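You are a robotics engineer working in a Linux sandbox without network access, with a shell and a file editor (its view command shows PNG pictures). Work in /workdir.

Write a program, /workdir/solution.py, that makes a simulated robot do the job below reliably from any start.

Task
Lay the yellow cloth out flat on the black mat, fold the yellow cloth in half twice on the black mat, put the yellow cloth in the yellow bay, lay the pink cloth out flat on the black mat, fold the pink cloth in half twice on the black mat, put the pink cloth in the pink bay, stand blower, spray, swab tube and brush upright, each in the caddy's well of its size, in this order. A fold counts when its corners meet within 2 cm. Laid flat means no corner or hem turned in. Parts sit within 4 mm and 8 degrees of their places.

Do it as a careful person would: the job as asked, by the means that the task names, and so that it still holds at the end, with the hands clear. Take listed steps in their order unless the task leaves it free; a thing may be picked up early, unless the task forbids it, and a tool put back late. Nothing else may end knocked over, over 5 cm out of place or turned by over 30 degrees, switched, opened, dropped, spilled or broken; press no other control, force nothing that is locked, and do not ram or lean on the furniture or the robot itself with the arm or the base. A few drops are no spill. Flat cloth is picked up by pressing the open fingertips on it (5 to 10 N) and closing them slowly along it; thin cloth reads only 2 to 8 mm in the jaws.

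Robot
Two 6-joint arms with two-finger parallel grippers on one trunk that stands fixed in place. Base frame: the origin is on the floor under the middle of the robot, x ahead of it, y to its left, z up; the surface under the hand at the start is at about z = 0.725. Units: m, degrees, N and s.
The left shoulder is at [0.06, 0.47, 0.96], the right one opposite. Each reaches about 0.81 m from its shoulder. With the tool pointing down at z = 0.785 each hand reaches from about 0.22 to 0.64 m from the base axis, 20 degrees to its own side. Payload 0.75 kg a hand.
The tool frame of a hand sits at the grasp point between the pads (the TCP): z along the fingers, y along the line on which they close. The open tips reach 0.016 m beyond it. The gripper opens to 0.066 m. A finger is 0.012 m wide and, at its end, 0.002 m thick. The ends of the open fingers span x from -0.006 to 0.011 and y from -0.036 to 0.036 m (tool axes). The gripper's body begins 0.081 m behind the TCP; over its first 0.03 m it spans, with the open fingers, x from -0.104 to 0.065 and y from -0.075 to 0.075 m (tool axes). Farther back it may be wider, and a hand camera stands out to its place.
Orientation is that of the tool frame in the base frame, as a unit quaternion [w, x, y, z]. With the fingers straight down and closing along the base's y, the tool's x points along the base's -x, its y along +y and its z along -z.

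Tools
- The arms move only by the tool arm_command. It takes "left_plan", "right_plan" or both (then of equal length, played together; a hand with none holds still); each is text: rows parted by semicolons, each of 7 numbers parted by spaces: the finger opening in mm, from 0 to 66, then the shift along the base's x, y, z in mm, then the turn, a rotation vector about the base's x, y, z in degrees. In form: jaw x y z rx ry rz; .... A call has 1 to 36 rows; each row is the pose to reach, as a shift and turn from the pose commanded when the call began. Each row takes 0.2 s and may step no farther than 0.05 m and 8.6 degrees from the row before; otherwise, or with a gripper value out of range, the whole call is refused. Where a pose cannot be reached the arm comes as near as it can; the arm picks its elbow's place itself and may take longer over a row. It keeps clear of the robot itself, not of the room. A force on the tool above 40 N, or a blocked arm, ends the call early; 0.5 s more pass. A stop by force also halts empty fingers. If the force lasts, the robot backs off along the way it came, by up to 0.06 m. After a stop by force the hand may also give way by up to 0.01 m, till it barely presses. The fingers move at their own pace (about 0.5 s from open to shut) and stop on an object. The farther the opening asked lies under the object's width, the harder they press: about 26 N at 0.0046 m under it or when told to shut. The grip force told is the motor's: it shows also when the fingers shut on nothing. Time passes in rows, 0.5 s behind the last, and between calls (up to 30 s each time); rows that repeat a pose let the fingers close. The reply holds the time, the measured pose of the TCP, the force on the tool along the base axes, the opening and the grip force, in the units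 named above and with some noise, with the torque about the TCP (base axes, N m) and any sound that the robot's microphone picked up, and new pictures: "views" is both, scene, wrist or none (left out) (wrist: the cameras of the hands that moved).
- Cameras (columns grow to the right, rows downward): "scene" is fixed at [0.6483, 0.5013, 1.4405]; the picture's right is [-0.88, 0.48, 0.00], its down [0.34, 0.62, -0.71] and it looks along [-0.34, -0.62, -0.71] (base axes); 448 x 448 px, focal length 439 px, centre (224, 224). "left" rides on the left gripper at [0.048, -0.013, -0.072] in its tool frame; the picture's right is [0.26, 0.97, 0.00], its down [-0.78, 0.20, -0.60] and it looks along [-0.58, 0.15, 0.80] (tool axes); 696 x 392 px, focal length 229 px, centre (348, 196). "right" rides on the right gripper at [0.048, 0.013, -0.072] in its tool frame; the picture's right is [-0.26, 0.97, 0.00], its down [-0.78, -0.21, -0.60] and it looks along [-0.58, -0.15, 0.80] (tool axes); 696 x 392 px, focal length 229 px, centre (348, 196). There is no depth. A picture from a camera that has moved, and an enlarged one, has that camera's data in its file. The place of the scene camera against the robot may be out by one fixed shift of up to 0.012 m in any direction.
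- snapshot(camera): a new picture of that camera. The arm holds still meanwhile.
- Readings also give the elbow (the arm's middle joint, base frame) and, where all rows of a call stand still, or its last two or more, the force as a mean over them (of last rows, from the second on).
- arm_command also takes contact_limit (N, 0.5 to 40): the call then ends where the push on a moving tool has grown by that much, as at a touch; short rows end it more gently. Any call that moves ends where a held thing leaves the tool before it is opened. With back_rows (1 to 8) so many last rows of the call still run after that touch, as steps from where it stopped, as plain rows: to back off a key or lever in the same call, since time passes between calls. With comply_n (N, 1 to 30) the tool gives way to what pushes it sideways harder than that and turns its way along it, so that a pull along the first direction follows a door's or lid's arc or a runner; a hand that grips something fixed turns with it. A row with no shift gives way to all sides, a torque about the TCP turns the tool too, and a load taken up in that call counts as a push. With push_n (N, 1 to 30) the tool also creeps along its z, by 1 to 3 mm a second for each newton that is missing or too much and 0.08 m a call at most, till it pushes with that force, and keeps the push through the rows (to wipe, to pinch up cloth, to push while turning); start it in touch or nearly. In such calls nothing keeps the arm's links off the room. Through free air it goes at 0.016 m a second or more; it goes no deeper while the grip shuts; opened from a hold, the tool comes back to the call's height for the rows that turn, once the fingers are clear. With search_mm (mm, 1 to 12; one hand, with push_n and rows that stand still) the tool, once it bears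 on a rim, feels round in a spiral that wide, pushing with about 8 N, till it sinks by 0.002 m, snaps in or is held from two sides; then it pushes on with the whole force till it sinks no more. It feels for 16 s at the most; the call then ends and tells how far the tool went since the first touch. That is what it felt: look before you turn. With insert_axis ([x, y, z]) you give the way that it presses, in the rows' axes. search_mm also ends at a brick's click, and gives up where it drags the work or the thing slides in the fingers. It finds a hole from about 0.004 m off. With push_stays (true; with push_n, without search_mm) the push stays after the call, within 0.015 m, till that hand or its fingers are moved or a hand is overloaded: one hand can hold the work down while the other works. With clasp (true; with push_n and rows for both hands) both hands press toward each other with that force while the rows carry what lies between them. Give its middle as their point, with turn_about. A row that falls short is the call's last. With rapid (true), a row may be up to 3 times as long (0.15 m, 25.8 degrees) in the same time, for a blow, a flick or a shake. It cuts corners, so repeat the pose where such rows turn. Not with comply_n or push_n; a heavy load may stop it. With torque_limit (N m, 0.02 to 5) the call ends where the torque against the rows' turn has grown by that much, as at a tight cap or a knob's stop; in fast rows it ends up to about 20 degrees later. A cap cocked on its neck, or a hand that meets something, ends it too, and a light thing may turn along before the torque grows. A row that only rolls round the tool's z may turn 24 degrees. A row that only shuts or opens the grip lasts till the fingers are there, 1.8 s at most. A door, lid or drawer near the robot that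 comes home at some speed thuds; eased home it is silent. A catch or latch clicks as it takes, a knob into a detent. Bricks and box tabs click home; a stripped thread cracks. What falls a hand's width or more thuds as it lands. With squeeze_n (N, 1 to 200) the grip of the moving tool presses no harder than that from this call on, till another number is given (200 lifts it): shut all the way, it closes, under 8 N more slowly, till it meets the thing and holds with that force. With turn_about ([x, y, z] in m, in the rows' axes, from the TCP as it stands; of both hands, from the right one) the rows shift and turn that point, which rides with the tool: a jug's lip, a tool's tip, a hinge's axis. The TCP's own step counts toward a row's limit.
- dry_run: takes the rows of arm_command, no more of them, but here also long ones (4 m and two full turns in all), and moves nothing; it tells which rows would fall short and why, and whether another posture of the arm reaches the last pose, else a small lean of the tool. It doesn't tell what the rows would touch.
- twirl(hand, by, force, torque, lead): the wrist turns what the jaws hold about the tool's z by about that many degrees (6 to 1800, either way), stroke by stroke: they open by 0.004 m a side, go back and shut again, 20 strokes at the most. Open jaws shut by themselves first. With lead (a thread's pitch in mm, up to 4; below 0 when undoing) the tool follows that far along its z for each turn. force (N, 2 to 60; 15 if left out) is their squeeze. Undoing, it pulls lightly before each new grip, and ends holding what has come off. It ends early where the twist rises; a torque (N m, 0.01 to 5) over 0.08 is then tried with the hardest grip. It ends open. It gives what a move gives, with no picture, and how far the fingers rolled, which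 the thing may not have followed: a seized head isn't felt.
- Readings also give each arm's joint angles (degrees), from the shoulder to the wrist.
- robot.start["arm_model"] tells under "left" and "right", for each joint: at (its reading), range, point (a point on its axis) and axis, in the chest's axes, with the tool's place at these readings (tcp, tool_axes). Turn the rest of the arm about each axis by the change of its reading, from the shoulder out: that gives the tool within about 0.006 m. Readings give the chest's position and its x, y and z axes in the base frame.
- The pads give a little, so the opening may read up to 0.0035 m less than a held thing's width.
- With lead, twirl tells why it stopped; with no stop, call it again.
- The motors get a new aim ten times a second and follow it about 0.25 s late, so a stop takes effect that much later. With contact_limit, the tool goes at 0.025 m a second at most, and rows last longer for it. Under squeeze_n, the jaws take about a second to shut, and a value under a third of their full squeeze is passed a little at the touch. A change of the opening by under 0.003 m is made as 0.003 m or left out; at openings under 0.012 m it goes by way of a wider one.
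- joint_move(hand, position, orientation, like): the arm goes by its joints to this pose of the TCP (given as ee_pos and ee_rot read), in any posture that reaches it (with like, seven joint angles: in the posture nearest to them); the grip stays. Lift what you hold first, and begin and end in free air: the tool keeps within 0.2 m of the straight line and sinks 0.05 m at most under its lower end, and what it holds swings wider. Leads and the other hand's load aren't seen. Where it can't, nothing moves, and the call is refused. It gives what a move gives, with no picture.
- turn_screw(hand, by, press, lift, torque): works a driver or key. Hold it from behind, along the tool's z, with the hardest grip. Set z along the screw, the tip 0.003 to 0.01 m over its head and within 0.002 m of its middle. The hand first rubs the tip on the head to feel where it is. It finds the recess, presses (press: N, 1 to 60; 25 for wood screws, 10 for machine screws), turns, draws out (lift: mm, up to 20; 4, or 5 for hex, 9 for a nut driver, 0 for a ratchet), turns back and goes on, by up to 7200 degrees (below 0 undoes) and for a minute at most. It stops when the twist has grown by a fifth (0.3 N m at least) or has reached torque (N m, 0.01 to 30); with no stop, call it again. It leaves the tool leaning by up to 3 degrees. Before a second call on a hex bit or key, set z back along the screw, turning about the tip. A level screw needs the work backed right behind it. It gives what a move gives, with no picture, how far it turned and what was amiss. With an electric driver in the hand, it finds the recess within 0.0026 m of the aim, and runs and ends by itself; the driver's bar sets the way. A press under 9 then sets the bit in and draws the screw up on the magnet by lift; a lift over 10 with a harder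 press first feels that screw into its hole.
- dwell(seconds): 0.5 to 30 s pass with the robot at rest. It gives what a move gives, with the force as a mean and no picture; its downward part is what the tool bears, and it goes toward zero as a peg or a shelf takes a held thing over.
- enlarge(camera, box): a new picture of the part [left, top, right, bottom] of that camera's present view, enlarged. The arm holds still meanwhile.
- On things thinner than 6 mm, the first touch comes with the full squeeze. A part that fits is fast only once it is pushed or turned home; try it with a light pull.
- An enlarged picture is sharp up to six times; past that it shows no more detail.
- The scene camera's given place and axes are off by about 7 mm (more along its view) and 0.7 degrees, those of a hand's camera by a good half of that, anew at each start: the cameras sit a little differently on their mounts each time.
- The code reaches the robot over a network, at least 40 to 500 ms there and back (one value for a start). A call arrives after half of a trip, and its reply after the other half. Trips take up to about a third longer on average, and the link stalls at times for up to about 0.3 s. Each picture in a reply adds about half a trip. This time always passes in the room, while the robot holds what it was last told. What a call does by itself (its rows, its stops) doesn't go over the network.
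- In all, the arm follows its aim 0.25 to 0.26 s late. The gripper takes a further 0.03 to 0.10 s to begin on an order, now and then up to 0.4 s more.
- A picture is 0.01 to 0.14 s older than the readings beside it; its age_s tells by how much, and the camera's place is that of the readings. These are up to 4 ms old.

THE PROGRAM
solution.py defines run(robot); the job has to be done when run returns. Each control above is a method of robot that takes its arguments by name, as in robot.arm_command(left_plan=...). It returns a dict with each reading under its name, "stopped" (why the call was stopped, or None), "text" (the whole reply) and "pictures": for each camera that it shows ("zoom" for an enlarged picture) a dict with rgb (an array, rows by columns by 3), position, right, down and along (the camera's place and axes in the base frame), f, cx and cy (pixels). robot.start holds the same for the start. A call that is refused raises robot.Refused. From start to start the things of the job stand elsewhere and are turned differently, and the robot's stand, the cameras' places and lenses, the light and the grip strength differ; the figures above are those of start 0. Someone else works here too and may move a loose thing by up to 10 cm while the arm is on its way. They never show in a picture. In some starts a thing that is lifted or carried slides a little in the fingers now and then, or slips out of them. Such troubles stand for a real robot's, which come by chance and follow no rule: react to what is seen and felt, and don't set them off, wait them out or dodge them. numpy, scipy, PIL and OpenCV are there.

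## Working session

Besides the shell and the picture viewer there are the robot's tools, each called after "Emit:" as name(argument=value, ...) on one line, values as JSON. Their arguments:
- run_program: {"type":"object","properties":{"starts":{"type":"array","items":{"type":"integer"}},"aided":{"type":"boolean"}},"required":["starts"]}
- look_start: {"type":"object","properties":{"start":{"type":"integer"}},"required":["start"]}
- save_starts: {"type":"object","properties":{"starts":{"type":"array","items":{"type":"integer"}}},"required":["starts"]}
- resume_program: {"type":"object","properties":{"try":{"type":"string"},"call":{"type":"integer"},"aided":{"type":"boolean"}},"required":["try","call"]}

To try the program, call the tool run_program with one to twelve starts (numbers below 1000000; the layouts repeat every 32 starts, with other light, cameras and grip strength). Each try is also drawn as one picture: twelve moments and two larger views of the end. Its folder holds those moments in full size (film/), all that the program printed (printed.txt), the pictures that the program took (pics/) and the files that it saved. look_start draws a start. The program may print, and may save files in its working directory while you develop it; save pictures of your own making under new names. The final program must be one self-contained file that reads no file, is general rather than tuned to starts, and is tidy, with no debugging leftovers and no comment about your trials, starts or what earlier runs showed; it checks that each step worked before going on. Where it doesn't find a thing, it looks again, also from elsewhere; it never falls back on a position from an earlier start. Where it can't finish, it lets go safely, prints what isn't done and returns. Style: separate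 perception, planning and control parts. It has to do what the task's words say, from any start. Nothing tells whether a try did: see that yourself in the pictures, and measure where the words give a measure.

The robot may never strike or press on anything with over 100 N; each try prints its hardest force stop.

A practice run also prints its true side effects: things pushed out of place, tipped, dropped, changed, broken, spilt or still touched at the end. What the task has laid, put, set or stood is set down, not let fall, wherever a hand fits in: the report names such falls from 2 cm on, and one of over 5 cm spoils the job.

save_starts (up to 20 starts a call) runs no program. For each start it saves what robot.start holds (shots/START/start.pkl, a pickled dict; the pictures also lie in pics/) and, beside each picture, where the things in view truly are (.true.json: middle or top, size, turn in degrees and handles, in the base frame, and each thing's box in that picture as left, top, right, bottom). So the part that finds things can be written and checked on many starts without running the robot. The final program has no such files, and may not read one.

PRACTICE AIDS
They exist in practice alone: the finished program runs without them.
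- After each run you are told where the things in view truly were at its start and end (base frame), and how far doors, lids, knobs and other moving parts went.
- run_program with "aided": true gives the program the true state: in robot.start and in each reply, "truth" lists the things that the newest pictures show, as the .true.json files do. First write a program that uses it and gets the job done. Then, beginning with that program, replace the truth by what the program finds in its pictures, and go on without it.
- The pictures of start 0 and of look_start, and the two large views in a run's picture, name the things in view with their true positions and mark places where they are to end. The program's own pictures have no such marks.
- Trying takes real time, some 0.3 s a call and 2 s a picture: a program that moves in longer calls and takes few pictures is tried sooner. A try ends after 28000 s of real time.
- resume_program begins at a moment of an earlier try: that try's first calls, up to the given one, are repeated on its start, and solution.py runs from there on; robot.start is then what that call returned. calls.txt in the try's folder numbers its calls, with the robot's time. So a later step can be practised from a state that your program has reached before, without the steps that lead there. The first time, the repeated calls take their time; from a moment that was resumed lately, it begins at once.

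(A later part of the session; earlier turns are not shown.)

```bash
cd /workdir; cat src/d_control.py src/f_run.py; cat dev/dbg.py dev/xl2.py dev/xl3.py dev/x36.py dev/build.py
```

```text
# --------------------------------------------------------------------------------------
# Control: the arms and the cameras
# --------------------------------------------------------------------------------------
ROW_TIME = 0.2
JOINT_LAG = np.radians([0.12, 0.6, 0.3, 0.0, 0.0, 0.0])
TRIM_LIMIT = np.array([0.025] * 3 + [0.06] * 3)
STIFFNESS = 1400.0


class Unfinished(Exception):
    """A step of the job cannot be done."""


class Rig:
    """Moves the hands to calibrated poses. It keeps track of the commanded pose, since the
    robot's rows count from there, and trims away what the soft joints lag behind it."""

    def __init__(self, robot):
        self.robot, self.reading = robot, robot.start
        chest = np.array(robot.start["chest position"])
        self.kinematics = {hand: Kinematics(robot.start["arm_model"][hand], chest) for hand in HANDS}
        self.calibration = Calibration(self.kinematics, robot.start)
        self.commanded = {hand: read_pose(self.reading, hand) for hand in HANDS}
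        self.aim = {hand: self.pose(hand) for hand in HANDS}
        self.trim = {hand: np.zeros(6) for hand in HANDS}
        self.leaning = {hand: np.zeros(6) for hand in HANDS}
        self.adrift = set()
        self.samples = {hand: View(robot.start["pictures"][hand], hand, self.calibration, robot.start) for hand in HANDS}
        self.jaw = {hand: min(1000 * self.reading[hand + "_width"], FULL_OPEN) for hand in HANDS}

    def pose(self, hand):
        """Where the tool truly is."""
        return self.calibration.correction(hand, joint_angles(self.reading, hand)) @ read_pose(self.reading, hand)

    def width(self, hand):
        return self.reading[hand + "_width"]

    def force(self, hand):
        return np.array(self.reading.get(hand + "_mean force", self.reading[hand + "_ft_force"]))

    def joints_for(self, hand, pose):
        return self.kinematics[hand].inverse(self.calibration.as_read(hand, pose))[0]

    def command_for(self, hand, pose):
        """The command that leads the pose by what the joints' friction will hold back."""
        arm, read = self.kinematics[hand], self.calibration.as_read(hand, pose)
        q = arm.inverse(read)[0]
        ahead = arm.forward(q + JOINT_LAG * self.leaning[hand]) @ arm.forward(q).inverse() @ read
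        return Pose(ahead.p + self.trim[hand][:3], turn(self.trim[hand][3:]) @ ahead.R)

    def lean_into(self, hand, before, after):
        """Notes which way each joint last moves on the way between two poses."""
        share = max(0.0, 1 - 0.015 / max(norm(after.p - before.p), 0.002 * before.angle_to(after), 1e-6))
        change = self.joints_for(hand, after) - self.joints_for(hand, before.toward(after, share))
        self.leaning[hand] = np.clip(self.leaning[hand] + change / np.radians(0.2), -1, 1)

    def play(self, rows, **options):
        """Sends rows of (commanded pose, opening) for each hand. Gives why it stopped, if it did."""
        count = len(next(iter(rows.values())))
        for first in range(0, count, 36):
            plans = {}
            for hand, part in rows.items():
                origin = self.commanded[hand]
                numbers = [(jaw, *(1000 * (pose.p - origin.p)), *np.degrees(turn_vector(pose.R @ origin.R.T)))
                           for pose, jaw in part[first:first + 36]]
                plans[hand + "_plan"] = "; ".join(" ".join(f"{v:.3f}" for v in row) for row in numbers)
            self.reading = self.robot.arm_command(**plans, **options)
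            short = re.search(r"out of reach\D*(\d+)", self.reading["text"])
            last = first + int(short.group(1)) if short else min(first + 36, count)
            for hand, part in rows.items():
                self.commanded[hand], self.jaw[hand] = part[last - 1]
            if self.reading["stopped"] or short:
                dbg("STOP", self.reading["stopped"], self.reading["text"][:200].split("\ntime")[0])  #dbg
                for hand in rows:
                    self.aim[hand], self.trim[hand] = self.pose(hand), np.zeros(6)
                    if self.reading["stopped"] or hand + " hand out of reach" in self.reading["text"]:
                        self.commanded[hand] = read_pose(self.reading, hand)
                self.adrift |= set(rows) if short else set()
                return self.reading["stopped"] or "out of reach"
        return None

    def follow(self, paths, speed=0.2, jaws=None, pause=0, **options):
        """Takes the hands together through their lists of poses, at `speed` at the most."""
        paths = {hand: path if isinstance(path, list) else [path] for hand, path in paths.items()}
        jaws = {**self.jaw, **(jaws or {})}
        marks, lengths = {hand: [self.commanded[hand]] for hand in paths}, [0.0]
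        for goals in zip(*paths.values()):
            for hand, goal in zip(paths, goals):
                self.lean_into(hand, self.aim[hand], goal)
                self.aim[hand] = goal
            goals = {hand: self.command_for(hand, self.aim[hand]) for hand in paths}
            lengths.append(lengths[-1] + 1e-6 + max(
                max(norm(goal.p - marks[hand][-1].p) / min(speed * ROW_TIME, 0.048), marks[hand][-1].angle_to(goal) / 8.2)
                for hand, goal in goals.items()))
            for hand, goal in goals.items():
                marks[hand].append(goal)
        count = int(np.ceil(lengths[-1]))
        shares = np.interp(np.linspace(0, lengths[-1], count + 1)[1:], lengths, np.arange(len(lengths)))
        legs = np.minimum(shares.astype(int), len(lengths) - 2)
        rows = {hand: [(poses[leg].toward(poses[leg + 1], share - leg), jaws[hand]) for leg, share in zip(legs, shares)]
                + [(poses[-1], jaws[hand])] * pause for hand, poses in marks.items()}
        return self.play(rows, **options)

    def recover(self, hand):
        """Gives a hand that fell short of a row, or whose wrist has flipped over, a known
        command again, in the posture that the plans assume."""
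        if hand not in self.adrift and joint_angles(self.reading, hand)[4] > 0:
            return
        dbg("RECOVER", hand)  #dbg
        self.follow({hand: self.pose(hand).shifted(max(0.0, 0.87 - self.pose(hand).tip[2]) * UP)})
        like = np.insert(np.degrees(self.kinematics[hand].inverse(REST[hand])[0]), 2, 0.0)
        x, y, z, w = Rotation.from_matrix(REST[hand].R).as_quat()
        self.reading = self.robot.joint_move(hand=hand, position=REST[hand].p.tolist(), orientation=[w, x, y, z], like=like.tolist())
        self.commanded[hand], self.aim[hand], self.trim[hand] = read_pose(self.reading, hand), self.pose(hand), np.zeros(6)
        self.adrift.discard(hand)

    def travel(self, goals, over=0.84, **options):
        """Takes empty hands to their goals: up to the height `over`, across by the joints,
        so that no wrist runs into its end, and down."""
        paths = {}
        for hand, goal in goals.items():
            self.recover(hand)
            start, end = (pose.shifted(max(0.0, over - pose.tip[2]) * UP) for pose in (self.aim[hand], goal))
            paths[hand] = joint_path(self.kinematics[hand], start, end) + [goal]
        for stage in in_turns(paths):
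            stop = self.follow(stage, speed=0.24, **options)
            if stop:
                return stop
        return None

    def miss(self, hand):
        """Shift and turn from where the tool is to where it was aimed."""
        pose, aim = self.pose(hand), self.aim[hand]
        return np.concatenate([aim.p - pose.p, turn_vector(aim.R @ pose.R.T)])

    def settle(self, hands, within=0.0015, tries=4, axes=(1, 1, 1)):
        """Trims the command till the tools rest at their aims. Gives whether they do."""
        weights = np.array([*axes, 1, 1, 1], float)
        for _ in range(tries):
            off = [hand for hand in hands if norm(self.miss(hand)[:3] * axes) > within
                   or norm(self.miss(hand)[3:]) > np.radians(1.5)]
            if not off:
                return True
            for hand in off:
                miss = weights * self.miss(hand)
                self.lean_into(hand, self.aim[hand].shifted(-miss[:3]), self.aim[hand])
                self.trim[hand] = np.clip(self.trim[hand] + 0.6 * miss, -TRIM_LIMIT, TRIM_LIMIT)
            if self.follow({hand: self.aim[hand] for hand in off}, pause=1):
                return False
        return all(norm(self.miss(hand)[:3] * axes) <= within for hand in hands)

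    def grip(self, jaws, rows=1, **options):
        """Changes the openings evenly over so many rows; the hands hold still."""
        return self.play({hand: [(self.commanded[hand], self.jaw[hand] + (jaw - self.jaw[hand]) * (k + 1) / rows)
                                 for k in range(rows)] for hand, jaw in jaws.items()}, **options)

    def press(self, forces, deepest=0.014):
        """Lowers the hands, which are just over the surface, till each bears on it with its force."""
        sunk = {hand: 0.0 for hand in forces}
        for _ in range(5):
            steps = {hand: np.clip((force - self.force(hand)[2]) / STIFFNESS, -0.004, deepest - sunk[hand])
                     for hand, force in forces.items()}
            steps = {hand: step for hand, step in steps.items() if abs(step) > 0.001}
            if not steps:
                break
            for hand, step in steps.items():
                sunk[hand] += step
                self.aim[hand] = self.aim[hand].shifted(-step * UP)
            self.play({hand: [(self.commanded[hand].shifted(-step * UP), self.jaw[hand])] * 3 for hand, step in steps.items()})

    def shift(self, shifts, **options):
        return self.follow({hand: self.aim[hand].shifted(shift) for hand, shift in shifts.items()}, **options)

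    def rest(self, *hands):
        self.travel({hand: REST[hand] for hand in hands}, over=0.87)

    def approach(self, grasps):
        """Brings the open fingertips just over their places. Gives whether they got there."""
        staging = {hand: grasp.pose.shifted(0.06 * UP) for hand, grasp in grasps.items()}
        if len(grasps) == 2:
            apart = room_to_turn(staging)
            staging = {hand: within_reach(self.kinematics[hand], pose.shifted(apart[hand])) for hand, pose in staging.items()}
        idle = {hand: REST[hand] for hand in HANDS if hand not in grasps}
        if self.travel({**staging, **idle}, over=0.81, jaws={hand: grasp.opening for hand, grasp in grasps.items()}):
            return False
        if self.follow({hand: [grasp.pose.shifted(height * UP) for height in (0.04, 0.022)] for hand, grasp in grasps.items()},
                       speed=0.1, pause=1):
            return False
        self.settle(grasps, 0.002, 3)
        return True

    def touch(self, grasps):
        """Presses the fingertips on their places. Gives whether they got there."""
        if not self.approach(grasps) or self.follow({h: g.pose.shifted(0.002 * UP) for h, g in grasps.items()}, speed=0.05, pause=2):
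            return False
        self.press({hand: grasp.force for hand, grasp in grasps.items()})
        state(self, grasps, "pressed")  #dbg
        return True

    def stroke(self, grasps, opening, shares):
        """Slides the fingertips along the surface to another opening, by these shares of the way."""
        stop = self.play({hand: [(self.commanded[hand].shifted(share * grasp.drift), grasp.opening + share * (opening - grasp.opening))
                                 for share in shares] for hand, grasp in grasps.items()})
        if not stop:
            self.aim.update({hand: self.aim[hand].shifted(grasp.drift) for hand, grasp in grasps.items()})
        return stop

    def rub(self, strokes):
        """Comes down on an edge at a slant from outside, which lays it over, and strokes it outward."""
        if not (self.approach({hand: replace(stroke, pose=stroke.pose.shifted(0.9 * stroke.drift)) for hand, stroke in strokes.items()})
                and not self.follow({hand: [stroke.pose.shifted(0.8 * stroke.drift + 0.015 * UP), stroke.pose.shifted(0.001 * UP)]
                                     for hand, stroke in strokes.items()}, speed=0.04, pause=2)):
            return self.withdraw(strokes)
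        self.press({hand: stroke.force for hand, stroke in strokes.items()})
        self.stroke(strokes, 0.0, (0.25, 0.5, 0.75, 1.0, 1.0))
        self.withdraw(strokes)

    def put_back(self, grasps):
        """Undoes a grasp: presses on where the fingers shut, and opens them along the surface."""
        self.follow({hand: grasp.shut.shifted(0.004 * UP) for hand, grasp in grasps.items()}, speed=0.06, pause=2)
        self.press({hand: 4.0 for hand in grasps})
        for hand, grasp in grasps.items():
            self.stroke({hand: replace(grasp, opening=0.0, drift=-grasp.drift)}, grasp.opening, (0.2, 0.4, 0.6, 0.8, 1.0, 1.0))
        self.withdraw(grasps)

    def take(self, grasps):
        """Presses the open fingertips on cloth and shuts them slowly. Gives the hands that hold it."""
        if not self.touch(grasps):
            return []
        if self.stroke(grasps, 0.0, (0.18, 0.36, 0.54, 0.7, 1.0, 1.0)):
            self.grip({hand: 0.0 for hand in grasps})
        dbg("closing error", {h: (mm(self.pose(h).tip - g.shut.tip), mm(g.drift)) for h, g in grasps.items()})  #dbg
        state(self, grasps, "shut")  #dbg
        return self.holding(grasps)

    def holding(self, hands):
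        return [hand for hand in hands if self.width(hand) > 0.0008]

    def pursue(self, paths, **options):
        """Follows paths with cloth in the hands, also when it stirs in the fingers."""
        for _ in range(3):
            stop = self.follow(paths, **options)
            if not stop or "left" not in stop.replace("left hand", ""):
                break
            hand, path = next(iter(paths.items()))
            passed = np.argmin([norm(pose.p - self.aim[hand].p) for pose in path])
            paths = {hand: path[min(passed + 1, len(path) - 1):] for hand, path in paths.items()}
        return stop

    def let_go(self, hands, opening=36.0):
        """Opens the hands and takes them up and apart."""
        self.grip({hand: max(opening, self.jaw[hand]) for hand in hands})
        self.withdraw(hands)

    def withdraw(self, hands):
        poses = {hand: self.aim[hand].shifted(0.06 * UP) for hand in hands}
        apart = room_to_turn(poses) if len(poses) == 2 else {hand: np.zeros(3) for hand in hands}
        self.follow({hand: [within_reach(self.kinematics[hand], pose.shifted(share * apart[hand])) for share in (0, 1)]
                     for hand, pose in poses.items()}, speed=0.15)

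    def look(self, camera, box=None):
        """A new view of a camera, or of the part `box` of its picture, enlarged."""
        if box is None:
            picture = self.robot.snapshot(camera=camera)["pictures"][camera]
        else:
            picture = self.robot.enlarge(camera=camera, box=[int(v) for v in box])["pictures"]["zoom"]
        return View(picture, camera, self.calibration, self.reading)

    def face(self, hand, centre, cover, heights):
        """Has a hand's camera look down on a square of the table, with the other hand out of the way."""
        steps = np.linspace(-cover, cover, 7)
        points = np.array([at_height(centre + np.array(offset), MAT_Z) for offset in itertools.product(steps, steps)])
        pose = viewing_pose(self.kinematics[hand], self.samples[hand], points, heights)
        self.travel({**REST, hand: pose}, over=0.87, jaws={hand: FULL_OPEN}, pause=2)

    def survey(self, hand, centre, cover, margin, heights=(0.48, 0.42, 0.36, 0.30)):
        """An enlarged view of a square of the table, and a plan of it with a margin."""
        self.face(hand, centre, cover, heights)
        grid = Grid(centre - cover - margin, centre + cover + margin, 0.001)
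        return self.look_at(hand, grid.points(MAT_Z)[::10, ::10].reshape(-1, 3)), grid

    def look_at(self, hand, points):
        """An enlarged view of the part of a hand's picture that shows these points."""
        sample = self.samples[hand]
        pixels = sample.project(points, self.pose(hand) @ self.calibration.camera_in_tool(hand))[0]
        size = np.array(sample.rgb.shape[1::-1])
        low = np.clip(pixels.min(axis=0), 0, size - 40)
        return self.look(hand, [*low, *np.clip(pixels.max(axis=0), low + 40, size)])


# --------------------------------------------------------------------------------------
# The job: all of it
# --------------------------------------------------------------------------------------
def clear_hands(rig):
    """Opens the hands and takes them up to their places of rest."""
    rig.grip({hand: FULL_OPEN for hand in HANDS}, rows=3)
    rig.rest(*HANDS)


def run(robot):
    rig = Rig(robot)
    items = ItemJob(rig)
    steps = [("find the mat and the caddy", lambda: calibrate(rig))]
    steps += [(f"fold and stow the {colour} cloth", lambda colour=colour: ClothJob(rig, colour).do()) for colour in BAY_CENTRES]
    steps += [(f"stand the {item.name} in its well", lambda item=item: items.stand(item)) for item in ITEMS]
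    try:
        while steps:
            steps[0][1]()
            steps.pop(0)
    except (Unfinished, robot.Refused) as trouble:
        print(f"Stopped: {trouble}. Not done: " + "; ".join(name for name, _ in steps))
    clear_hands(rig)
import pickle, time, os, traceback
np.set_printoptions(precision=4,suppress=True,linewidth=200)
_ST={'n':0,'log':[],'truth':{},'t':0,'img':0}
def dbg(*a):
    with open('dbg.txt','a') as f: print(f"[{_ST['n']} {_ST['t']:.0f}s]",*a,file=f)
def dimg(name,im):
    _ST['img']+=1
    os.makedirs('d',exist_ok=True); cv2.imwrite(f"d/{_ST['n']:03d}_{name}.png",im[...,::-1] if im.ndim==3 else im)
def dsave(name,obj):
    os.makedirs('d',exist_ok=True); pickle.dump(obj,open(f"d/{_ST['n']:03d}_{name}.pkl",'wb'))
def _truth(r):
    T=r.get('truth')
    if isinstance(T,dict): T=T.get('things',[])
    for t in T or []: _ST['truth'][t['name']]=t
def truth(n): return _ST['truth'].get(n)
class Tap:
    def __init__(s,robot): s._r=robot; s.start=robot.start; s.Refused=robot.Refused; _truth(robot.start)
    def __getattr__(s,n):
        f=getattr(s._r,n)
        def g(**k):
            t=time.time()
            try: r=f(**k)
            except Exception as e:
                _ST['n']+=1; dbg('REFUSED',n,e); raise
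            _ST['n']+=1; _ST['t']=r.get('time',_ST['t']); _truth(r)
            _ST['log'].append((_ST['n'],n,k,{a:b for a,b in r.items() if a!='pictures'},time.time()-t))
            return r
        return g
def checkpoint(obj,name=''):
    """state for resume_program"""
    rig=obj.rig if hasattr(obj,'rig') else obj
    robot=rig.robot; rig.robot=None
    os.makedirs('ck',exist_ok=True); pickle.dump((obj,_ST['n'],_ST['truth']),open(f"ck/{_ST['n']:03d}{name}.pkl",'wb')); rig.robot=robot
class _U(pickle.Unpickler):
    def find_class(s,m,n):
        if n in globals() and isinstance(globals()[n],type) and not m.startswith(('numpy','scipy','builtins')): return globals()[n]
        return super().find_class(m,n)
def dload(f): return _U(open(f,'rb')).load()
def restore(f,robot):
    obj,_ST['n'],T=dload(f); _ST['truth'].update(T); rig=obj.rig if hasattr(obj,'rig') else obj
    rig.robot=robot
    return obj
def wrap_run(f):
    def run(robot):
        import sys,types
        m=sys.modules.get(Pose.__module__)
        if m is None or getattr(m,'Pose',None) is not Pose:
            m=types.ModuleType(Pose.__module__); m.__dict__.update(globals()); sys.modules[Pose.__module__]=m
        t=time.time()
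        try: f(Tap(robot))
        except Exception:
            dbg(traceback.format_exc()); raise
        finally:
            dbg('real time %.0f cpu %.0f'%(time.time()-t,time.process_time())); pickle.dump(_ST['log'],open('log.pkl','wb'))
    return run
def mm(v): return np.round(np.array(v,float)*1000,1).tolist()
def state(rig,hs,name): dbg(name,{h:(np.round(rig.pose(h).tip*1000).astype(int).tolist(),rig.force(h).round(1).tolist(),mm(rig.width(h))) for h in hs})
def true_corners(rig,colour=None):
    t=truth((colour or _ST.get('cloth','yellow'))+' cloth'); m=truth('black mat')
    if not t or not m: return None
    c=np.array(t['own_corners']); x,y,a=rig.calibration.values['mat','place']
    c[:,:2]=(c[:,:2]-m['top'][:2])@about_z(np.degrees(a))[:2,:2].T+[x,y]; return c
def spread_of(colour):
    t=truth(colour+' cloth')
    if t:
        c=np.array(t['own_corners']); c=c[np.argsort(c[:,2])]; dbg('REL',np.round((c-c[0])[1:]*1000).astype(int).tolist(),'max %.0f'%(1000*max(norm(a-b) for a in c for b in c)),t['centre'],t['top_z'])
def report(job,S):
    t=truth(job.colour+' cloth'); _ST['tc']=true_corners(job.rig,job.colour)
    dbg('see',job.colour,'area %.2f'%(S.area/CLOTH_SIDE**2),*(('open',t['lies_open'],'top',t['top_z']) if t else ()))
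    if t and S.area<0.58*CLOTH_SIDE**2:
        c=np.array(t['own_corners']); D=sorted((norm(c[i]-c[j]),i,j) for i in range(4) for j in range(i))
        if D[5][0]<0.06: spread_of(job.colour)
        elif D[1][0]<0.05: dbg('PAIRS',[np.round((c[i]-c[j])*np.sign(c[i][2]-c[j][2])*1000).astype(int).tolist() for _,i,j in D[:2]])
    dsave('see',(S.view,S.grid,dict(_ST['truth'])))
def draw(S,view,name,marks=(),dots=()):
    g=Grid(S.centre-0.2,S.centre+0.2,0.001); im,k=g.sample(view,view.rgb,CLOTH_Z); im[~k]//=3; im=im.copy()
    P=lambda p: tuple(int(round(v)) for v in g.cells(p)[::-1])
    for c in S.corners:
        cv2.putText(im,f'{c.angle:.0f}/{c.crookedness*1000:.1f}',P(c.point-0.016*c.inward+[0.004,-0.025]),0,0.42,(0,200,255),1)
    if _ST.get('tc') is not None:
        for i,c in enumerate(_ST['tc']): cv2.circle(im,P(c),4,(0,255,0),2)
    for a,b in marks: cv2.line(im,P(a),P(b),(255,0,0),3)
    for p in dots: cv2.circle(im,P(p),3,(255,255,255),-1)
    dimg(name,im)
def show(S,name,grasps,handles=None):
    draw(S,S.view,name,[g.fingertips for g in grasps.values()],[h.point for h in (handles or {}).values()])
    if grasps: dbg(name,{h:'yaw %.0f lean %.0f'%(wrap(g.yaw),np.degrees(np.arccos(-g.pose.R[2,2]))) for h,g in grasps.items()})
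def variant():
    m=re.search(r'start(\d+)',os.getcwd()); return int(m.group(1))
def runno(): return int(os.getcwd().split('/')[-1][:3])
ITEM_NAMES={'blower':'air blower','spray':'screen spray','swab tube':'swab tube','brush':'dusting brush'}
def item_truth(item):
    t=truth(ITEM_NAMES[item.name]); c=truth('cleaning caddy')
    if not t or not c: return None
    a=c['yaw']+90; d=about_z(-a)@(np.array(t['centre'])-c['centre'])+[-item.well_x,-0.026-WELL_ROW,0]
    return 'true',mm(d[:2]),'foot',mm(t['foot_top_z'][0]),'tilt',t['tilt']
def item_error(rig,item,pose,well=None):
    t=truth(ITEM_NAMES[item.name]); c=truth('cleaning caddy')
    if not t or not c: return None
    if well is not None: return item_truth(item)
    C=rig.calibration.place('caddy'); p=C.apply(about_z(-c['yaw']-90)@(np.array(t['centre'])-c['centre'])+[0,-0.026,0])
    return np.round(1000*(pose.p-p)[:2]).astype(int).tolist()
def outlined(view,item,pose,well=None):
    im=np.clip(view.rgb*1.4,0,255).astype(np.uint8).copy()
    if pose is not None:
        for p in view.project(pose.apply(Figure(view,item,pose).edges()[0]))[0]: cv2.circle(im,tuple(int(round(v)) for v in np.clip(p,-1e4,1e4)),1,(255,255,0),-1)
    if well is not None:
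        for r in (item.bore,item.bore+WELL_RIM):
            for a in range(0,360,10): cv2.circle(im,tuple(int(round(v)) for v in view.project(at_height(well+r*direction(a),CADDY_TOP))[0]),1,(255,0,255),-1)
    return im
def offsets(job,q,name=''):
    c=true_corners(job.rig,job.colour); out=[]
    if c is None: return
    for i,p in enumerate(c):
        k=int(np.argmin(np.linalg.norm(q.corners-p[:2],axis=1))); sx=[1,-1,-1,1][k]; sy=[1,1,-1,-1][k]
        out.append((k,i,'%s%d(%3d,%3d,%2d)'%(['nr','fr','fl','nl'][k],i,1000*sx*(p[0]-q.corners[k][0]),1000*sy*(p[1]-q.corners[k][1]),1000*(p[2]-.728))))
    dbg('OFF',name,' '.join(o[2] for o in sorted(out)),np.round(q.lengths*1000).astype(int))
def peek(rig,name,hand='right',at=None):
    v=rig.look_at(hand,(rig.pose(hand).tip if at is None else at)+np.array(list(itertools.product((-.035,.035),(-.04,.04),(0,)))))
    dsave(name,v); dimg(name,cv2.resize(np.clip(v.rgb*1.5,0,255).astype(np.uint8),(400,int(400*v.rgb.shape[0]/v.rgb.shape[1])),interpolation=cv2.INTER_AREA))
import glob
def load(robot,run,call,name):
    job=restore(f'/workdir/runs/{run}/ck/{call:03d}{name}.pkl',robot); _ST['cloth']=job.colour
    view,grid,T=dload(f'/workdir/runs/{run}/d/{call:03d}_see.pkl')
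    shape=job.silhouette(view,grid,job.colour); shape.view=view
    return job,job.rig,Quad(shape)
def graze(rig,targets,name,hand='right',eye=None,yaw=90,half=0.04):
    """low views of places, from the right of the mat"""
    mid=np.mean(targets,axis=0); eye=at_height([mid[0],min(t[1] for t in targets)-0.07],0.775) if eye is None else eye
    rig.travel({**REST,hand:tip_pose(eye,tool_axes(yaw,42))},over=0.85,jaws={hand:66.0},pause=2)
    for k,t in enumerate(targets):
        v=rig.look_at(hand,at_height(t,MAT_Z)+np.array(list(itertools.product((-half,half),(-.02,half),(0,0.015)))))
        dsave(f'{name}{k}',v); im=np.clip(v.rgb[::-1,::-1]*(220/np.percentile(v.rgb.max(2),95)),0,255).astype(np.uint8)
        dimg(f'{name}{k}',cv2.resize(im,(500,int(500*im.shape[0]/im.shape[1])),interpolation=cv2.INTER_AREA))
exec(open('/workdir/dev/xl2.py').read())
def sides(job,name):
    c=true_corners(job.rig); dbg(name,[int(1000*norm(c[i]-c[i-1])) for i in range(4)],truth(job.colour+' cloth')['lies_open'])
def look(job,name):
    sheet=Quad(job.find()); offsets(job,sheet,name); dbg('  blunts',mm(sheet.blunts),'dent',mm(sheet.dent),'centre',mm(sheet.centre-job.table.mat.p[:2]),'open',truth(job.colour+' cloth')['lies_open']); return sheet
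def out_mat_lay(table,length,hang):
    bearing=heading(table.mat.R[:,1]); c=max(-0.018,0.415-table.mat.p[0]); x0=c-0.127
    ways=[[*table.on_mat(max(x,0.25-table.mat.p[0]),0.025),MAT_Z+z,bearing,length,0.0] for x,z in ((x0-0.05,hang+0.07),(x0-0.038,hang+0.034),(x0+0.012,hang+0.008),(x0+hang,0.016))]
    return [np.array(w) for w in ways[:-1]]+between(*ways[-2:],6)
def cycle(job,sheet,depth=None,opening=36.0,sweep=((0.03,0.002),(0.04,0.05)),gap=18.0):
    rig=job.rig; table=job.table; inward=sheet.inward(3); opts={}
    for hand,k,s in (('left',3,2),('right',0,0)):
        p=sheet.corners[k]+0.021*sheet.inward(s); a=table.arms[hand]
        opts[hand]=pinches(a,table.surface(p+depth*inward),inward,opening) if depth else scoops(a,table.surface(p),inward)
    G=next(grasp_pairs(opts)); b=heading(-sheet.sides[3]); span=Span(table.arms,{h:G[h].yaw-b for h in HANDS})
    if len(rig.take(G))<2: dbg('MISSED'); rig.let_go(HANDS); return
    now=span_state({h:rig.pose(h) for h in HANDS}); hang=0.254-(depth or 0.013)-0.013
    up=hanging_state(table,now[4]); rig.pursue(span.paths(between(now,up,3)))
    L=job.tauten(span,up) or 0.21
    start,*lay=out_mat_lay(table,L,hang)
    rig.pursue(span.paths(between([*up[:4],L,0.0],start,3)),pause=3); rig.pursue(span.paths(lay),speed=0.15,pause=1); state(rig,HANDS,'laid')
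    rig.grip({h:gap for h in HANDS}); on=np.array([*-left_of(direction(lay[-1][3])),0,0,0,0])
    rig.follow(span.paths([lay[-1]+r*on+[0,0,z,0,0,0] for r,z in sweep]),speed=0.08); rig.withdraw(HANDS)
    job.expected=table.on_mat(-0.018,0.025)
def iron(job,sheet,corners=(1,2)):
    rig=job.rig
    for k in corners:
        hand,stroke=smoothing(job.table,sheet,k)
        if rig.touch({hand:stroke}): rig.stroke({hand:stroke},64.0,[*np.linspace(0.125,1,8),1.0])
        rig.withdraw([hand])
exec(open('/workdir/dev/xl3.py').read())
def spat(job,places,tilt,opening,slide,force=3.0,close_run=0.004):
    rig=job.rig; G={}; t=np.radians(tilt)
    for h,(edge,inward) in places.items():
        foot=job.table.surface(edge-0.006*inward); half=opening/2000
        mid=foot+at_height(half*np.cos(t)*inward,half*np.sin(t))
        g=grasps_at(rig.kinematics[h],mid,inward,opening,tilt,at_height(slide*inward,0),force)
        if g: G[h]=g[0]
        else: dbg('no grasp',h,tilt)
    if not rig.touch(G): return
    p0={h:rig.pose(h).tip for h in G}
    rig.stroke(G,opening,[0.2,0.4,0.6,0.8,1,1])
    for h in G: peek(rig,'a'+h,h)
    p1={h:rig.pose(h).tip for h in G}
    G={h:replace(g,drift=at_height((close_run-half*np.cos(t)*0.5)*places[h][1],-half*np.sin(t))) for h,g in G.items()}
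    rig.stroke(G,0.0,(0.18,0.36,0.54,0.7,1,1)); w={h:rig.width(h) for h in G}
    rig.shift({h:0.02*UP for h in G},speed=0.06,pause=1)
    for h in G: peek(rig,'b'+h,h)
    dbg('SPAT',tilt,opening,{h:(mm((p1[h]-p0[h])[:2]@places[h][1]),mm(w[h]),mm(rig.width(h))) for h in G})
    rig.shift({h:-0.014*UP for h in G},speed=0.06); rig.let_go(list(G),30.0)
def run(robot):
    job,rig,sheet=load(robot,'057_start403',155,'flat')
    for (on,tilt,op) in ((0.0,40,22),(0.075,30,26),(-0.075,48,20)):
        spat(job,{'left':(sheet.rim_at(2,on),sheet.inward(2)),'right':(sheet.rim_at(0,-on),sheet.inward(0))},tilt,op,0.03)
        sheet=Quad(job.find())
"""build.py [exp file]: dev build keeps #dbg lines; 'final' strips them"""
import sys,glob,re
src=''.join(open(f).read() for f in sorted(glob.glob('/workdir/src/*.py')))
mode=sys.argv[1] if len(sys.argv)>1 else 'dev'
if mode=='final':
    out='\n'.join(l for l in src.split('\n') if not l.rstrip().endswith('#dbg'))
    open('/workdir/solution.py','w').write(out)
else:
    out=src+'\n\n'+open('/workdir/dev/dbg.py').read()
    open('/workdir/dev/sol.py','w').write(out)
    if mode=='lib': sys.exit()
    if mode!='dev': out+='\n\n'+open(mode).read()
    out+='\n\nrun=wrap_run(run)\n'
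    open('/workdir/solution.py','w').write(out)
```

```bash
cd /workdir; cat src/a_geometry.py src/b_perception2.py src/c_planning.py
```

```text
"""Lays out, folds and stows two cloths, then stands four tools in the caddy's wells.

Parts: geometry and kinematics, perception, planning, control, and the job itself.
All places are in the base frame (m), corrected by a calibration that the program
makes at the start from the outlines of the mat and the bays.
"""
import itertools
import re
from dataclasses import dataclass, field, replace

import cv2
import numpy as np
from scipy import ndimage
from scipy.optimize import least_squares
from scipy.spatial.transform import Rotation

HANDS = ("left", "right")

# Sizes of the things of the job.
TABLE_Z = 0.725
MAT_Z = 0.727
MAT_SIZE = np.array([0.3085, 0.3285])
CLOTH_Z = 0.729
BAY_Z = 0.7295
BAY_PITCH = 0.168
BAY_FRAME_INSIDE = 0.135
CADDY_BOX = np.array([[-0.17, -0.138], [0.17, 0.086]])
CADDY_TOP = 0.753
CLOTH_SIDE = 0.254

# Sizes of the gripper.
TIP_REACH = 0.016
FULL_OPEN = 66.0
# The hand as balls (x, y, z in the tool frame, radius).
HAND_BALLS = np.array([(0, 0, -0.01, 0.03), (0, -0.025, -0.055, 0.03), (0, 0.025, -0.055, 0.03), (0, -0.05, -0.1, 0.035),
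                       (0, 0.05, -0.1, 0.035), (-0.075, 0, -0.105, 0.038), (-0.03, 0, -0.11, 0.04), (0.04, 0, -0.09, 0.03),
                       (0, 0, -0.15, 0.045), (0, 0, -0.21, 0.045)])


# --------------------------------------------------------------------------------------
# Geometry and kinematics
# --------------------------------------------------------------------------------------
UP = np.array([0.0, 0.0, 1.0])


def norm(v):
    return float(np.linalg.norm(v))


def unit(v):
    v = np.asarray(v, float)
    return v / max(norm(v), 1e-12)


def at_height(xy, z):
    return np.array([xy[0], xy[1], z], float)


def heading(v):
    return float(np.degrees(np.arctan2(v[1], v[0])))


def direction(degrees):
    return np.array([np.cos(np.radians(degrees)), np.sin(np.radians(degrees))])


def left_of(v):
    return np.array([-v[1], v[0]])


def wrap(degrees, period=360.0):
    return (degrees + period / 2) % period - period / 2


def turn(vector):
    """Rotation matrix of a rotation vector in radians."""
    return cv2.Rodrigues(np.asarray(vector, float))[0]


def turn_vector(matrix):
    return Rotation.from_matrix(matrix).as_rotvec()


def about_z(degrees):
    return turn([0, 0, np.radians(degrees)])


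def about_y(degrees):
    return turn([0, np.radians(degrees), 0])


def tool_axes(yaw, lean=0.0, lean_toward=None):
    """Fingers down, the camera looking toward heading `yaw`, the fingers closing across
    it; the tips then lean by `lean` degrees toward that heading or another one."""
    toward = yaw if lean_toward is None else lean_toward
    return about_z(toward) @ about_y(-lean) @ about_z(yaw - toward) @ about_y(180)


@dataclass
class Pose:
    p: np.ndarray
    R: np.ndarray

    def __matmul__(self, other):
        return Pose(self.p + self.R @ other.p, self.R @ other.R)

    def inverse(self):
        return Pose(-self.R.T @ self.p, self.R.T)

    def apply(self, points):
        return np.asarray(points) @ self.R.T + self.p

    def shifted(self, shift):
        return Pose(self.p + shift, self.R)

    def toward(self, other, share):
        spin = turn_vector(other.R @ self.R.T)
        return Pose(self.p + share * (other.p - self.p), turn(share * spin) @ self.R)

    def angle_to(self, other):
        return float(np.degrees(norm(turn_vector(other.R @ self.R.T))))

    @property
    def tip(self):
        return self.p + TIP_REACH * self.R[:, 2]


def tip_pose(tip, axes):
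    """The tool pose that puts the fingertips at `tip`."""
    return Pose(np.asarray(tip, float) - TIP_REACH * axes[:, 2], axes)


def flat_pose(x, y, yaw):
    """A frame that lies in the table's plane (yaw in radians)."""
    return Pose(np.array([x, y, 0.0]), turn([0, 0, yaw]))


class Kinematics:
    """One arm: a base turn, a shoulder and an elbow in one plane, and a spherical wrist."""

    MOVING = [0, 1, 3, 4, 5, 6]

    def __init__(self, model, chest):
        at = np.radians(model["at"])[self.MOVING]
        points = np.array(model["point"])[self.MOVING] + chest
        self.limits = np.radians(model["range"])[self.MOVING]
        self.shoulder, elbow, wrist = points[1], points[2], points[4]
        self.upper, self.fore = norm(elbow - self.shoulder), norm(wrist - elbow)
        self.hand = norm(np.array(model["tcp"]) + chest - wrist)
        self.bend = np.arccos(unit(elbow - self.shoulder)[2]) - at[1]
        self.sense = np.sign(model["axis"][0][2])

    def forward(self, q):
        base = turn([0, 0, self.sense * q[0]])
        fore = base @ turn([0, q[1] + q[2], 0])
        axes = fore @ turn([0, 0, self.sense * q[3]]) @ turn([0, q[4], 0]) @ turn([0, 0, self.sense * q[5]])
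        upper = base @ [np.sin(q[1] + self.bend), 0, np.cos(q[1] + self.bend)]
        return Pose(self.shoulder + self.upper * upper + self.fore * fore[:, 2] + self.hand * axes[:, 2], axes)

    def inverse(self, pose):
        """Joint angles with the elbow up and the wrist bent down, and the length that the arm has to spare."""
        reach = pose.p - self.hand * pose.R[:, 2] - self.shoulder
        span, swing = norm(reach), np.arctan2(reach[1], reach[0])
        inner = np.arccos(np.clip((self.upper ** 2 + span ** 2 - self.fore ** 2) / (2 * self.upper * span), -1, 1))
        outer = np.arccos(np.clip((self.fore ** 2 + span ** 2 - self.upper ** 2) / (2 * self.fore * span), -1, 1))
        slope = np.arccos(reach[2] / span)
        wrist = (turn([0, 0, swing]) @ turn([0, slope + outer, 0])).T @ pose.R
        roll = np.arctan2(wrist[1, 2], wrist[0, 2])
        pitch = np.arccos(np.clip(wrist[2, 2], -1, 1))
        spin = np.arctan2(wrist[2, 1], -wrist[2, 0])
        shoulder = slope - inner - self.bend
        q = np.array([self.sense * swing, shoulder, slope + outer - shoulder, self.sense * roll, pitch, self.sense * spin])
        lowest = min(slope, self.limits[1, 1] + self.bend)
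        elbow = self.upper * np.array([np.sin(lowest), np.cos(lowest)])
        return q, self.fore - norm(np.array([np.hypot(*reach[:2]), reach[2]]) - elbow)

    def reaches(self, pose, spare=0.012):
        """Whether the pose is in reach, away from the joints' ends, the trunk and a straight wrist."""
        q, left_over = self.inverse(pose)
        margin = np.radians([5, 0, 5, 45, 5, 12])
        inside = np.all(q >= self.limits[:, 0] + margin) and np.all(q <= self.limits[:, 1] - margin)
        return bool(left_over >= spare and inside and self.off_trunk(pose) > 0 and q[4] > np.radians(12))

    def off_trunk(self, pose):
        """How much nearer to the trunk and the beam before it the hand and the wrist could come."""
        x, y, z = pose.apply(HAND_BALLS[:, :3]).T
        ahead = np.where((z < 0.9) & (np.abs(y) < 0.35), x - 0.17, np.hypot(x, y) - 0.13)
        return min(norm((pose.p - self.hand * pose.R[:, 2])[:2]) - 0.235, (ahead - HAND_BALLS[:, 3]).min())


# --------------------------------------------------------------------------------------
# Perception: the cloths
# --------------------------------------------------------------------------------------
@dataclass
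class Corner:
    """A convex point of a silhouette, with the directions in which its two edges leave it."""

    point: np.ndarray
    ahead: np.ndarray
    behind: np.ndarray
    crookedness: float
    index: int

    @property
    def inward(self):
        return unit(self.ahead + self.behind)

    @property
    def angle(self):
        return float(np.degrees(np.arccos(np.clip(self.ahead @ self.behind, -1, 1))))


def fit_line(points):
    """Middle, direction (from the first point to the last) and scatter of points on a line."""
    middle = points.mean(axis=0)
    _, spread, axes = np.linalg.svd(points - middle, full_matrices=False)
    return middle, axes[0] * np.sign(axes[0] @ (points[-1] - points[0])), spread[1] / np.sqrt(len(points))


def crossing(a, along_a, b, along_b):
    return a + along_a * np.linalg.lstsq(np.stack([along_a, -along_b], axis=1), b - a, rcond=None)[0][0]


class Silhouette:
    """The shape of a cloth seen from above. Its rim runs anticlockwise, a point each mm."""

    def __init__(self, grid, mask, known):
        self.grid, self.mask = grid, mask
        cells = max(cv2.findContours(mask.astype(np.uint8), cv2.RETR_EXTERNAL, cv2.CHAIN_APPROX_NONE)[0], key=len)[:, 0, ::-1]
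        unknown = cv2.dilate(np.pad(~known, 1, constant_values=True).astype(np.uint8), np.ones((7, 7), np.uint8))[1:-1, 1:-1]
        self.hidden = float(unknown[cells[:, 0], cells[:, 1]].sum() * grid.step)
        rim = ndimage.gaussian_filter1d(grid.places(cells), 1.5, axis=0, mode="wrap")
        if np.sum(rim[:, 0] * np.roll(rim[:, 1], -1) - rim[:, 1] * np.roll(rim[:, 0], -1)) < 0:
            rim = rim[::-1]
        run = np.concatenate([[0], np.cumsum(np.linalg.norm(np.diff(rim, axis=0), axis=1))])
        self.rim = np.stack([np.interp(np.arange(0, run[-1], 0.001), run, rim[:, k]) for k in (0, 1)], axis=1)
        self.area = float(mask.sum() * grid.step ** 2)
        self.centre = grid.places(np.argwhere(mask).mean(axis=0))
        self.corners = self.find_corners()

    def stretch(self, first, last):
        """The rim's points from one index to another, in that order."""
        return self.rim[np.arange(first, last, 1 if last > first else -1) % len(self.rim)]

    def find_corners(self, arm=22):
        ahead, behind = np.roll(self.rim, -arm, axis=0) - self.rim, self.rim - np.roll(self.rim, arm, axis=0)
        bend = np.arctan2(behind[:, 0] * ahead[:, 1] - behind[:, 1] * ahead[:, 0], (behind * ahead).sum(axis=1))
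        peaks = (bend == ndimage.maximum_filter1d(bend, 2 * arm + 1, mode="wrap")) & (bend > np.radians(24))
        corners = []
        for index in np.flatnonzero(peaks):
            (a, ahead, off_a), (b, behind, off_b) = (fit_line(self.stretch(index + 5 * way, index + 40 * way)) for way in (1, -1))
            point = crossing(a, ahead, b, behind)
            blunt = norm(point - self.rim[index])
            corners.append(Corner(point if blunt < 0.005 else self.rim[index], ahead, behind,
                                  max(off_a, off_b, 0.2 * blunt), int(index)))
        return corners

    def inward(self, index, arm=25):
        """The direction into the cloth at a point of the rim."""
        return left_of(unit(self.rim[(index + arm) % len(self.rim)] - self.rim[index - arm]))

    def covers(self, places):
        cells = np.moveaxis(self.grid.cells(places), -1, 0)
        return ndimage.map_coordinates(self.mask.astype(np.uint8), cells.reshape(2, -1), order=0).reshape(cells.shape[1:]) > 0

    def section(self, place, along, reach):
        """From where to where the cloth lies on a line through `place`, within `reach` of it."""
        steps = np.arange(-reach, reach, 0.001)
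        runs, count = ndimage.label(self.covers(place + steps[:, None] * along))
        if not count:
            return 0.0, 0.0
        run = steps[runs == runs[np.where(runs > 0, np.abs(steps), np.inf).argmin()]]
        return float(run[0]), float(run[-1])

    def extent(self, along):
        return float((self.rim @ along).min()), float((self.rim @ along).max())


def over_caddy(caddy, places, margin):
    """Whether places lie within a margin round the caddy, whose frame is given."""
    local = (np.asarray(places)[..., :2] - caddy.p[:2]) @ caddy.R[:2, :2]
    return np.all((local > CADDY_BOX[0] - margin) & (local < CADDY_BOX[1] + margin), axis=-1)


def largest_patch(mask):
    mask = ndimage.binary_fill_holes(cv2.morphologyEx(mask.astype(np.uint8), cv2.MORPH_OPEN, np.ones((3, 3), np.uint8)))
    patches, count = ndimage.label(mask)
    return patches == 1 + np.bincount(patches.ravel(), minlength=2)[1:].argmax()


def cloth_silhouette(view, colour, grid, z=CLOTH_Z, barred=False):
    """The largest patch of the colour outside the barred cells, or None."""
    strength, known = grid.sample(view, colour_strength(view.rgb, colour), z)
    allowed = known & ~np.asarray(barred)
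    core = largest_patch((strength > 0.12) & allowed)
    if core.sum() * grid.step ** 2 < 0.003:
        return None
    distance = ndimage.distance_transform_edt(~core) * grid.step
    around = np.median(np.clip(strength[(distance > 0.005) & (distance < 0.015)], -0.12, 0.05))
    mask = (strength > (np.median(strength[core]) + around) / 2) & allowed & (distance < 0.02)
    return Silhouette(grid, largest_patch(mask), known)


def bare_stretch(view, colour, edge, inward):
    """How far inward from a place a view shows the mat bare of cloth, up to 4 cm."""
    runs = np.arange(0.0, 0.04, 0.001)
    pixels = view.project(np.array([at_height(edge + run * inward, MAT_Z) for run in runs]))[0]
    covered = ndimage.map_coordinates(colour_strength(view.rgb, colour), pixels.T[::-1], order=1, mode="nearest") > 0.15
    return float(runs[np.convolve(covered, np.ones(3), "same") > 2].min(initial=0.04))


class Quad:
    """The four straight sides that fit a silhouette best. The corners run near right, far
    right, far left, near left; side k leads from corner k to the next."""

    def __init__(self, shape):
        self.shape = shape
        box = cv2.boxPoints(cv2.minAreaRect((1000 * shape.rim).astype(np.float32))).astype(float) / 1000
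        box = box[np.argsort([wrap(heading(corner - box.mean(axis=0))) for corner in box])]
        sides = [self.fit_side(start, end) for start, end in zip(box, np.roll(box, -1, axis=0))]
        self.corners = np.array([crossing(*sides[k - 1], *sides[k]) for k in range(4)])
        self.centre = self.corners.mean(axis=0)
        self.sides = np.roll(self.corners, -1, axis=0) - self.corners
        self.lengths = np.linalg.norm(self.sides, axis=1)
        depth = np.min([(shape.rim - corner) @ left_of(unit(side)) for corner, side in zip(self.corners, self.sides)], axis=0)
        from_corners = np.linalg.norm(shape.rim - self.corners[:, None], axis=2)
        self.dent, self.bulge = float(depth[from_corners.min(axis=0) > 0.03].max(initial=0.0)), float(-depth.min())
        self.blunts = from_corners.min(axis=1)
        self.blunt = float(self.blunts.max())
        self.skew = abs(norm(self.corners[2] - self.corners[0]) - norm(self.corners[3] - self.corners[1]))

    def fit_side(self, start, end):
        along = unit(end - start)
        run, depth = (self.shape.rim - start) @ along, (self.shape.rim - start) @ left_of(along)
        near = (run > 0.015) & (run < norm(end - start) - 0.015) & (depth < 0.035)
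        if near.sum() < 10:
            return start, along
        line = np.array([0.0, np.median(depth[near])])
        for _ in range(8):
            line = np.polyfit(run[near], depth[near], 1, w=1 / np.hypot(0.002, depth[near] - np.polyval(line, run[near])))
        return start + line[1] * left_of(along), unit(along + line[0] * left_of(along))

    def middle_of(self, side):
        return self.corners[side] + self.sides[side] / 2

    def rim_at(self, side, onward=0.0):
        """The point of the true rim by the middle of a side, or so far on from it."""
        inside = self.middle_of(side) + onward * unit(self.sides[side]) + 0.02 * self.inward(side)
        return inside + self.shape.section(inside, self.inward(side), 0.04)[0] * self.inward(side)

    def inward(self, side):
        return left_of(unit(self.sides[side]))

    def margin_on(self, frame, size):
        """How far the cloth keeps inside a rectangle of that size round a frame."""
        return float((size / 2 - np.abs((self.shape.rim - frame.p[:2]) @ frame.R[:2, :2])).min())


# --------------------------------------------------------------------------------------
# Planning: poses from which to look
# --------------------------------------------------------------------------------------
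REST = {"left": Pose(np.array([0.37, 0.49, 1.04]), tool_axes(0)), "right": Pose(np.array([0.37, -0.53, 1.04]), tool_axes(0))}


def radial(arm, place):
    """Heading from the arm's shoulder to a place."""
    return heading(np.asarray(place)[:2] - arm.shoulder[:2])


def within_reach(arm, pose):
    """The pose, drawn toward the shoulder and away from the trunk as far as it takes to reach it."""
    for _ in range(40):
        if arm.off_trunk(pose) < 0:
            pose = pose.shifted([0.005, 0.0, 0.0])
        elif arm.inverse(pose)[1] < 0.015:
            pose = pose.shifted(at_height(-0.01 * direction(radial(arm, pose.p)), 0.0))
        else:
            break
    return pose


def joint_path(arm, start, end, count=8):
    """Poses on the way on which the joints turn evenly, never lower than its ends."""
    start, end = within_reach(arm, start), within_reach(arm, end)
    first, last = arm.inverse(start)[0], arm.inverse(end)[0]
    poses = [arm.forward(first + share * (last - first)) for share in np.linspace(0, 1, count)]
    return [pose.shifted(max(0.0, min(start.tip[2], end.tip[2]) - pose.tip[2]) * UP) for pose in poses]


def hands_gap(one, other):
    """The least distance between two hands at these poses."""
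    apart = np.linalg.norm(one.apply(HAND_BALLS[:, :3])[:, None] - other.apply(HAND_BALLS[:, :3]), axis=2)
    return float((apart - HAND_BALLS[:, 3] - HAND_BALLS[:, 3:]).min())


def in_turns(paths):
    """Two hands' paths as stages: together, or one after the other if they would come too near."""
    if len(paths) < 2:
        return [paths]
    left, right = (paths[hand] for hand in HANDS)
    choices = [(zip(left, right), [paths]),
               ([(pose, right[0]) for pose in left] + [(left[-1], pose) for pose in right], [{"left": left}, {"right": right}]),
               ([(left[0], pose) for pose in right] + [(pose, right[-1]) for pose in left], [{"right": right}, {"left": left}])]
    return max(choices, key=lambda choice: min(0.06, *(hands_gap(*pair) for pair in choice[0])))[1]


def room_to_turn(poses):
    """Shifts that take two hands so far apart that each can turn freely."""
    across = at_height(poses["left"].p - poses["right"].p, 0.0)
    shift = max(0.0, 0.34 - norm(across)) / 2 * unit(across)
    return {"left": shift, "right": -shift}


def calibration_poses(arm, target):
    """Poses that show the target with the arm's joints at well varied angles."""
    outward = radial(arm, target)
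    table = [(0, 5, 0, 0.32), (40, 22, 90, 0.30), (-10, 25, 40, 0.20), (-50, 25, -30, 0.27), (-35, 25, -90, 0.31),
             (5, 22, -100, 0.21), (50, 12, -160, 0.27), (15, 28, 0, 0.33), (-30, 10, 150, 0.24)]
    poses = []
    for yaw, lean, toward, distance in table:
        axes = tool_axes(outward + yaw, lean, outward + toward)
        poses.append(within_reach(arm, Pose(at_height(target, TABLE_Z) - distance * axes[:, 2], axes)))
    return poses


def viewing_pose(arm, sample, points, heights=(0.48, 0.42, 0.36, 0.30)):
    """The pose whose camera sees most of the points past the open fingers, and most
    squarely from above. `sample` is any view of that camera with open fingers."""
    free, camera = sample.free(8), sample.calibration.camera_in_tool(sample.camera)
    free[:6] = free[-6:] = free[:, :6] = free[:, -6:] = False
    middle, size = points.mean(axis=0), np.array(free.shape[::-1]) - 1
    outward, found = radial(arm, middle), []
    sights = [np.append((np.array([column, row]) - sample.centre) / sample.f, 1.0)
              for column in (250, 300, 350, 400, 450) for row in (60, 90, 120, 160)]
    for yaw, lean in itertools.product(range(-60, 61, 20), range(-10, 41, 10)):
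        axes = tool_axes(outward + yaw, lean, outward)
        for sight, height in itertools.product(sights, heights):
            ray = unit(axes @ camera.R @ sight)
            if ray[2] < -0.6:
                eye = Pose(middle + ray * height / ray[2], axes @ camera.R)
                columns, rows = np.clip(sample.project(points, eye)[0], 0, size).astype(int).T
                merit = 4 * free[rows, columns].mean() - np.arccos(-ray[2]) - 0.001 * abs(yaw) - 0.2 * height
                found.append((merit, eye))
    for _, eye in sorted(found, key=lambda entry: -entry[0]):
        if arm.reaches(eye @ camera.inverse()):
            return eye @ camera.inverse()
    raise Unfinished("no pose was found from which to look")
```

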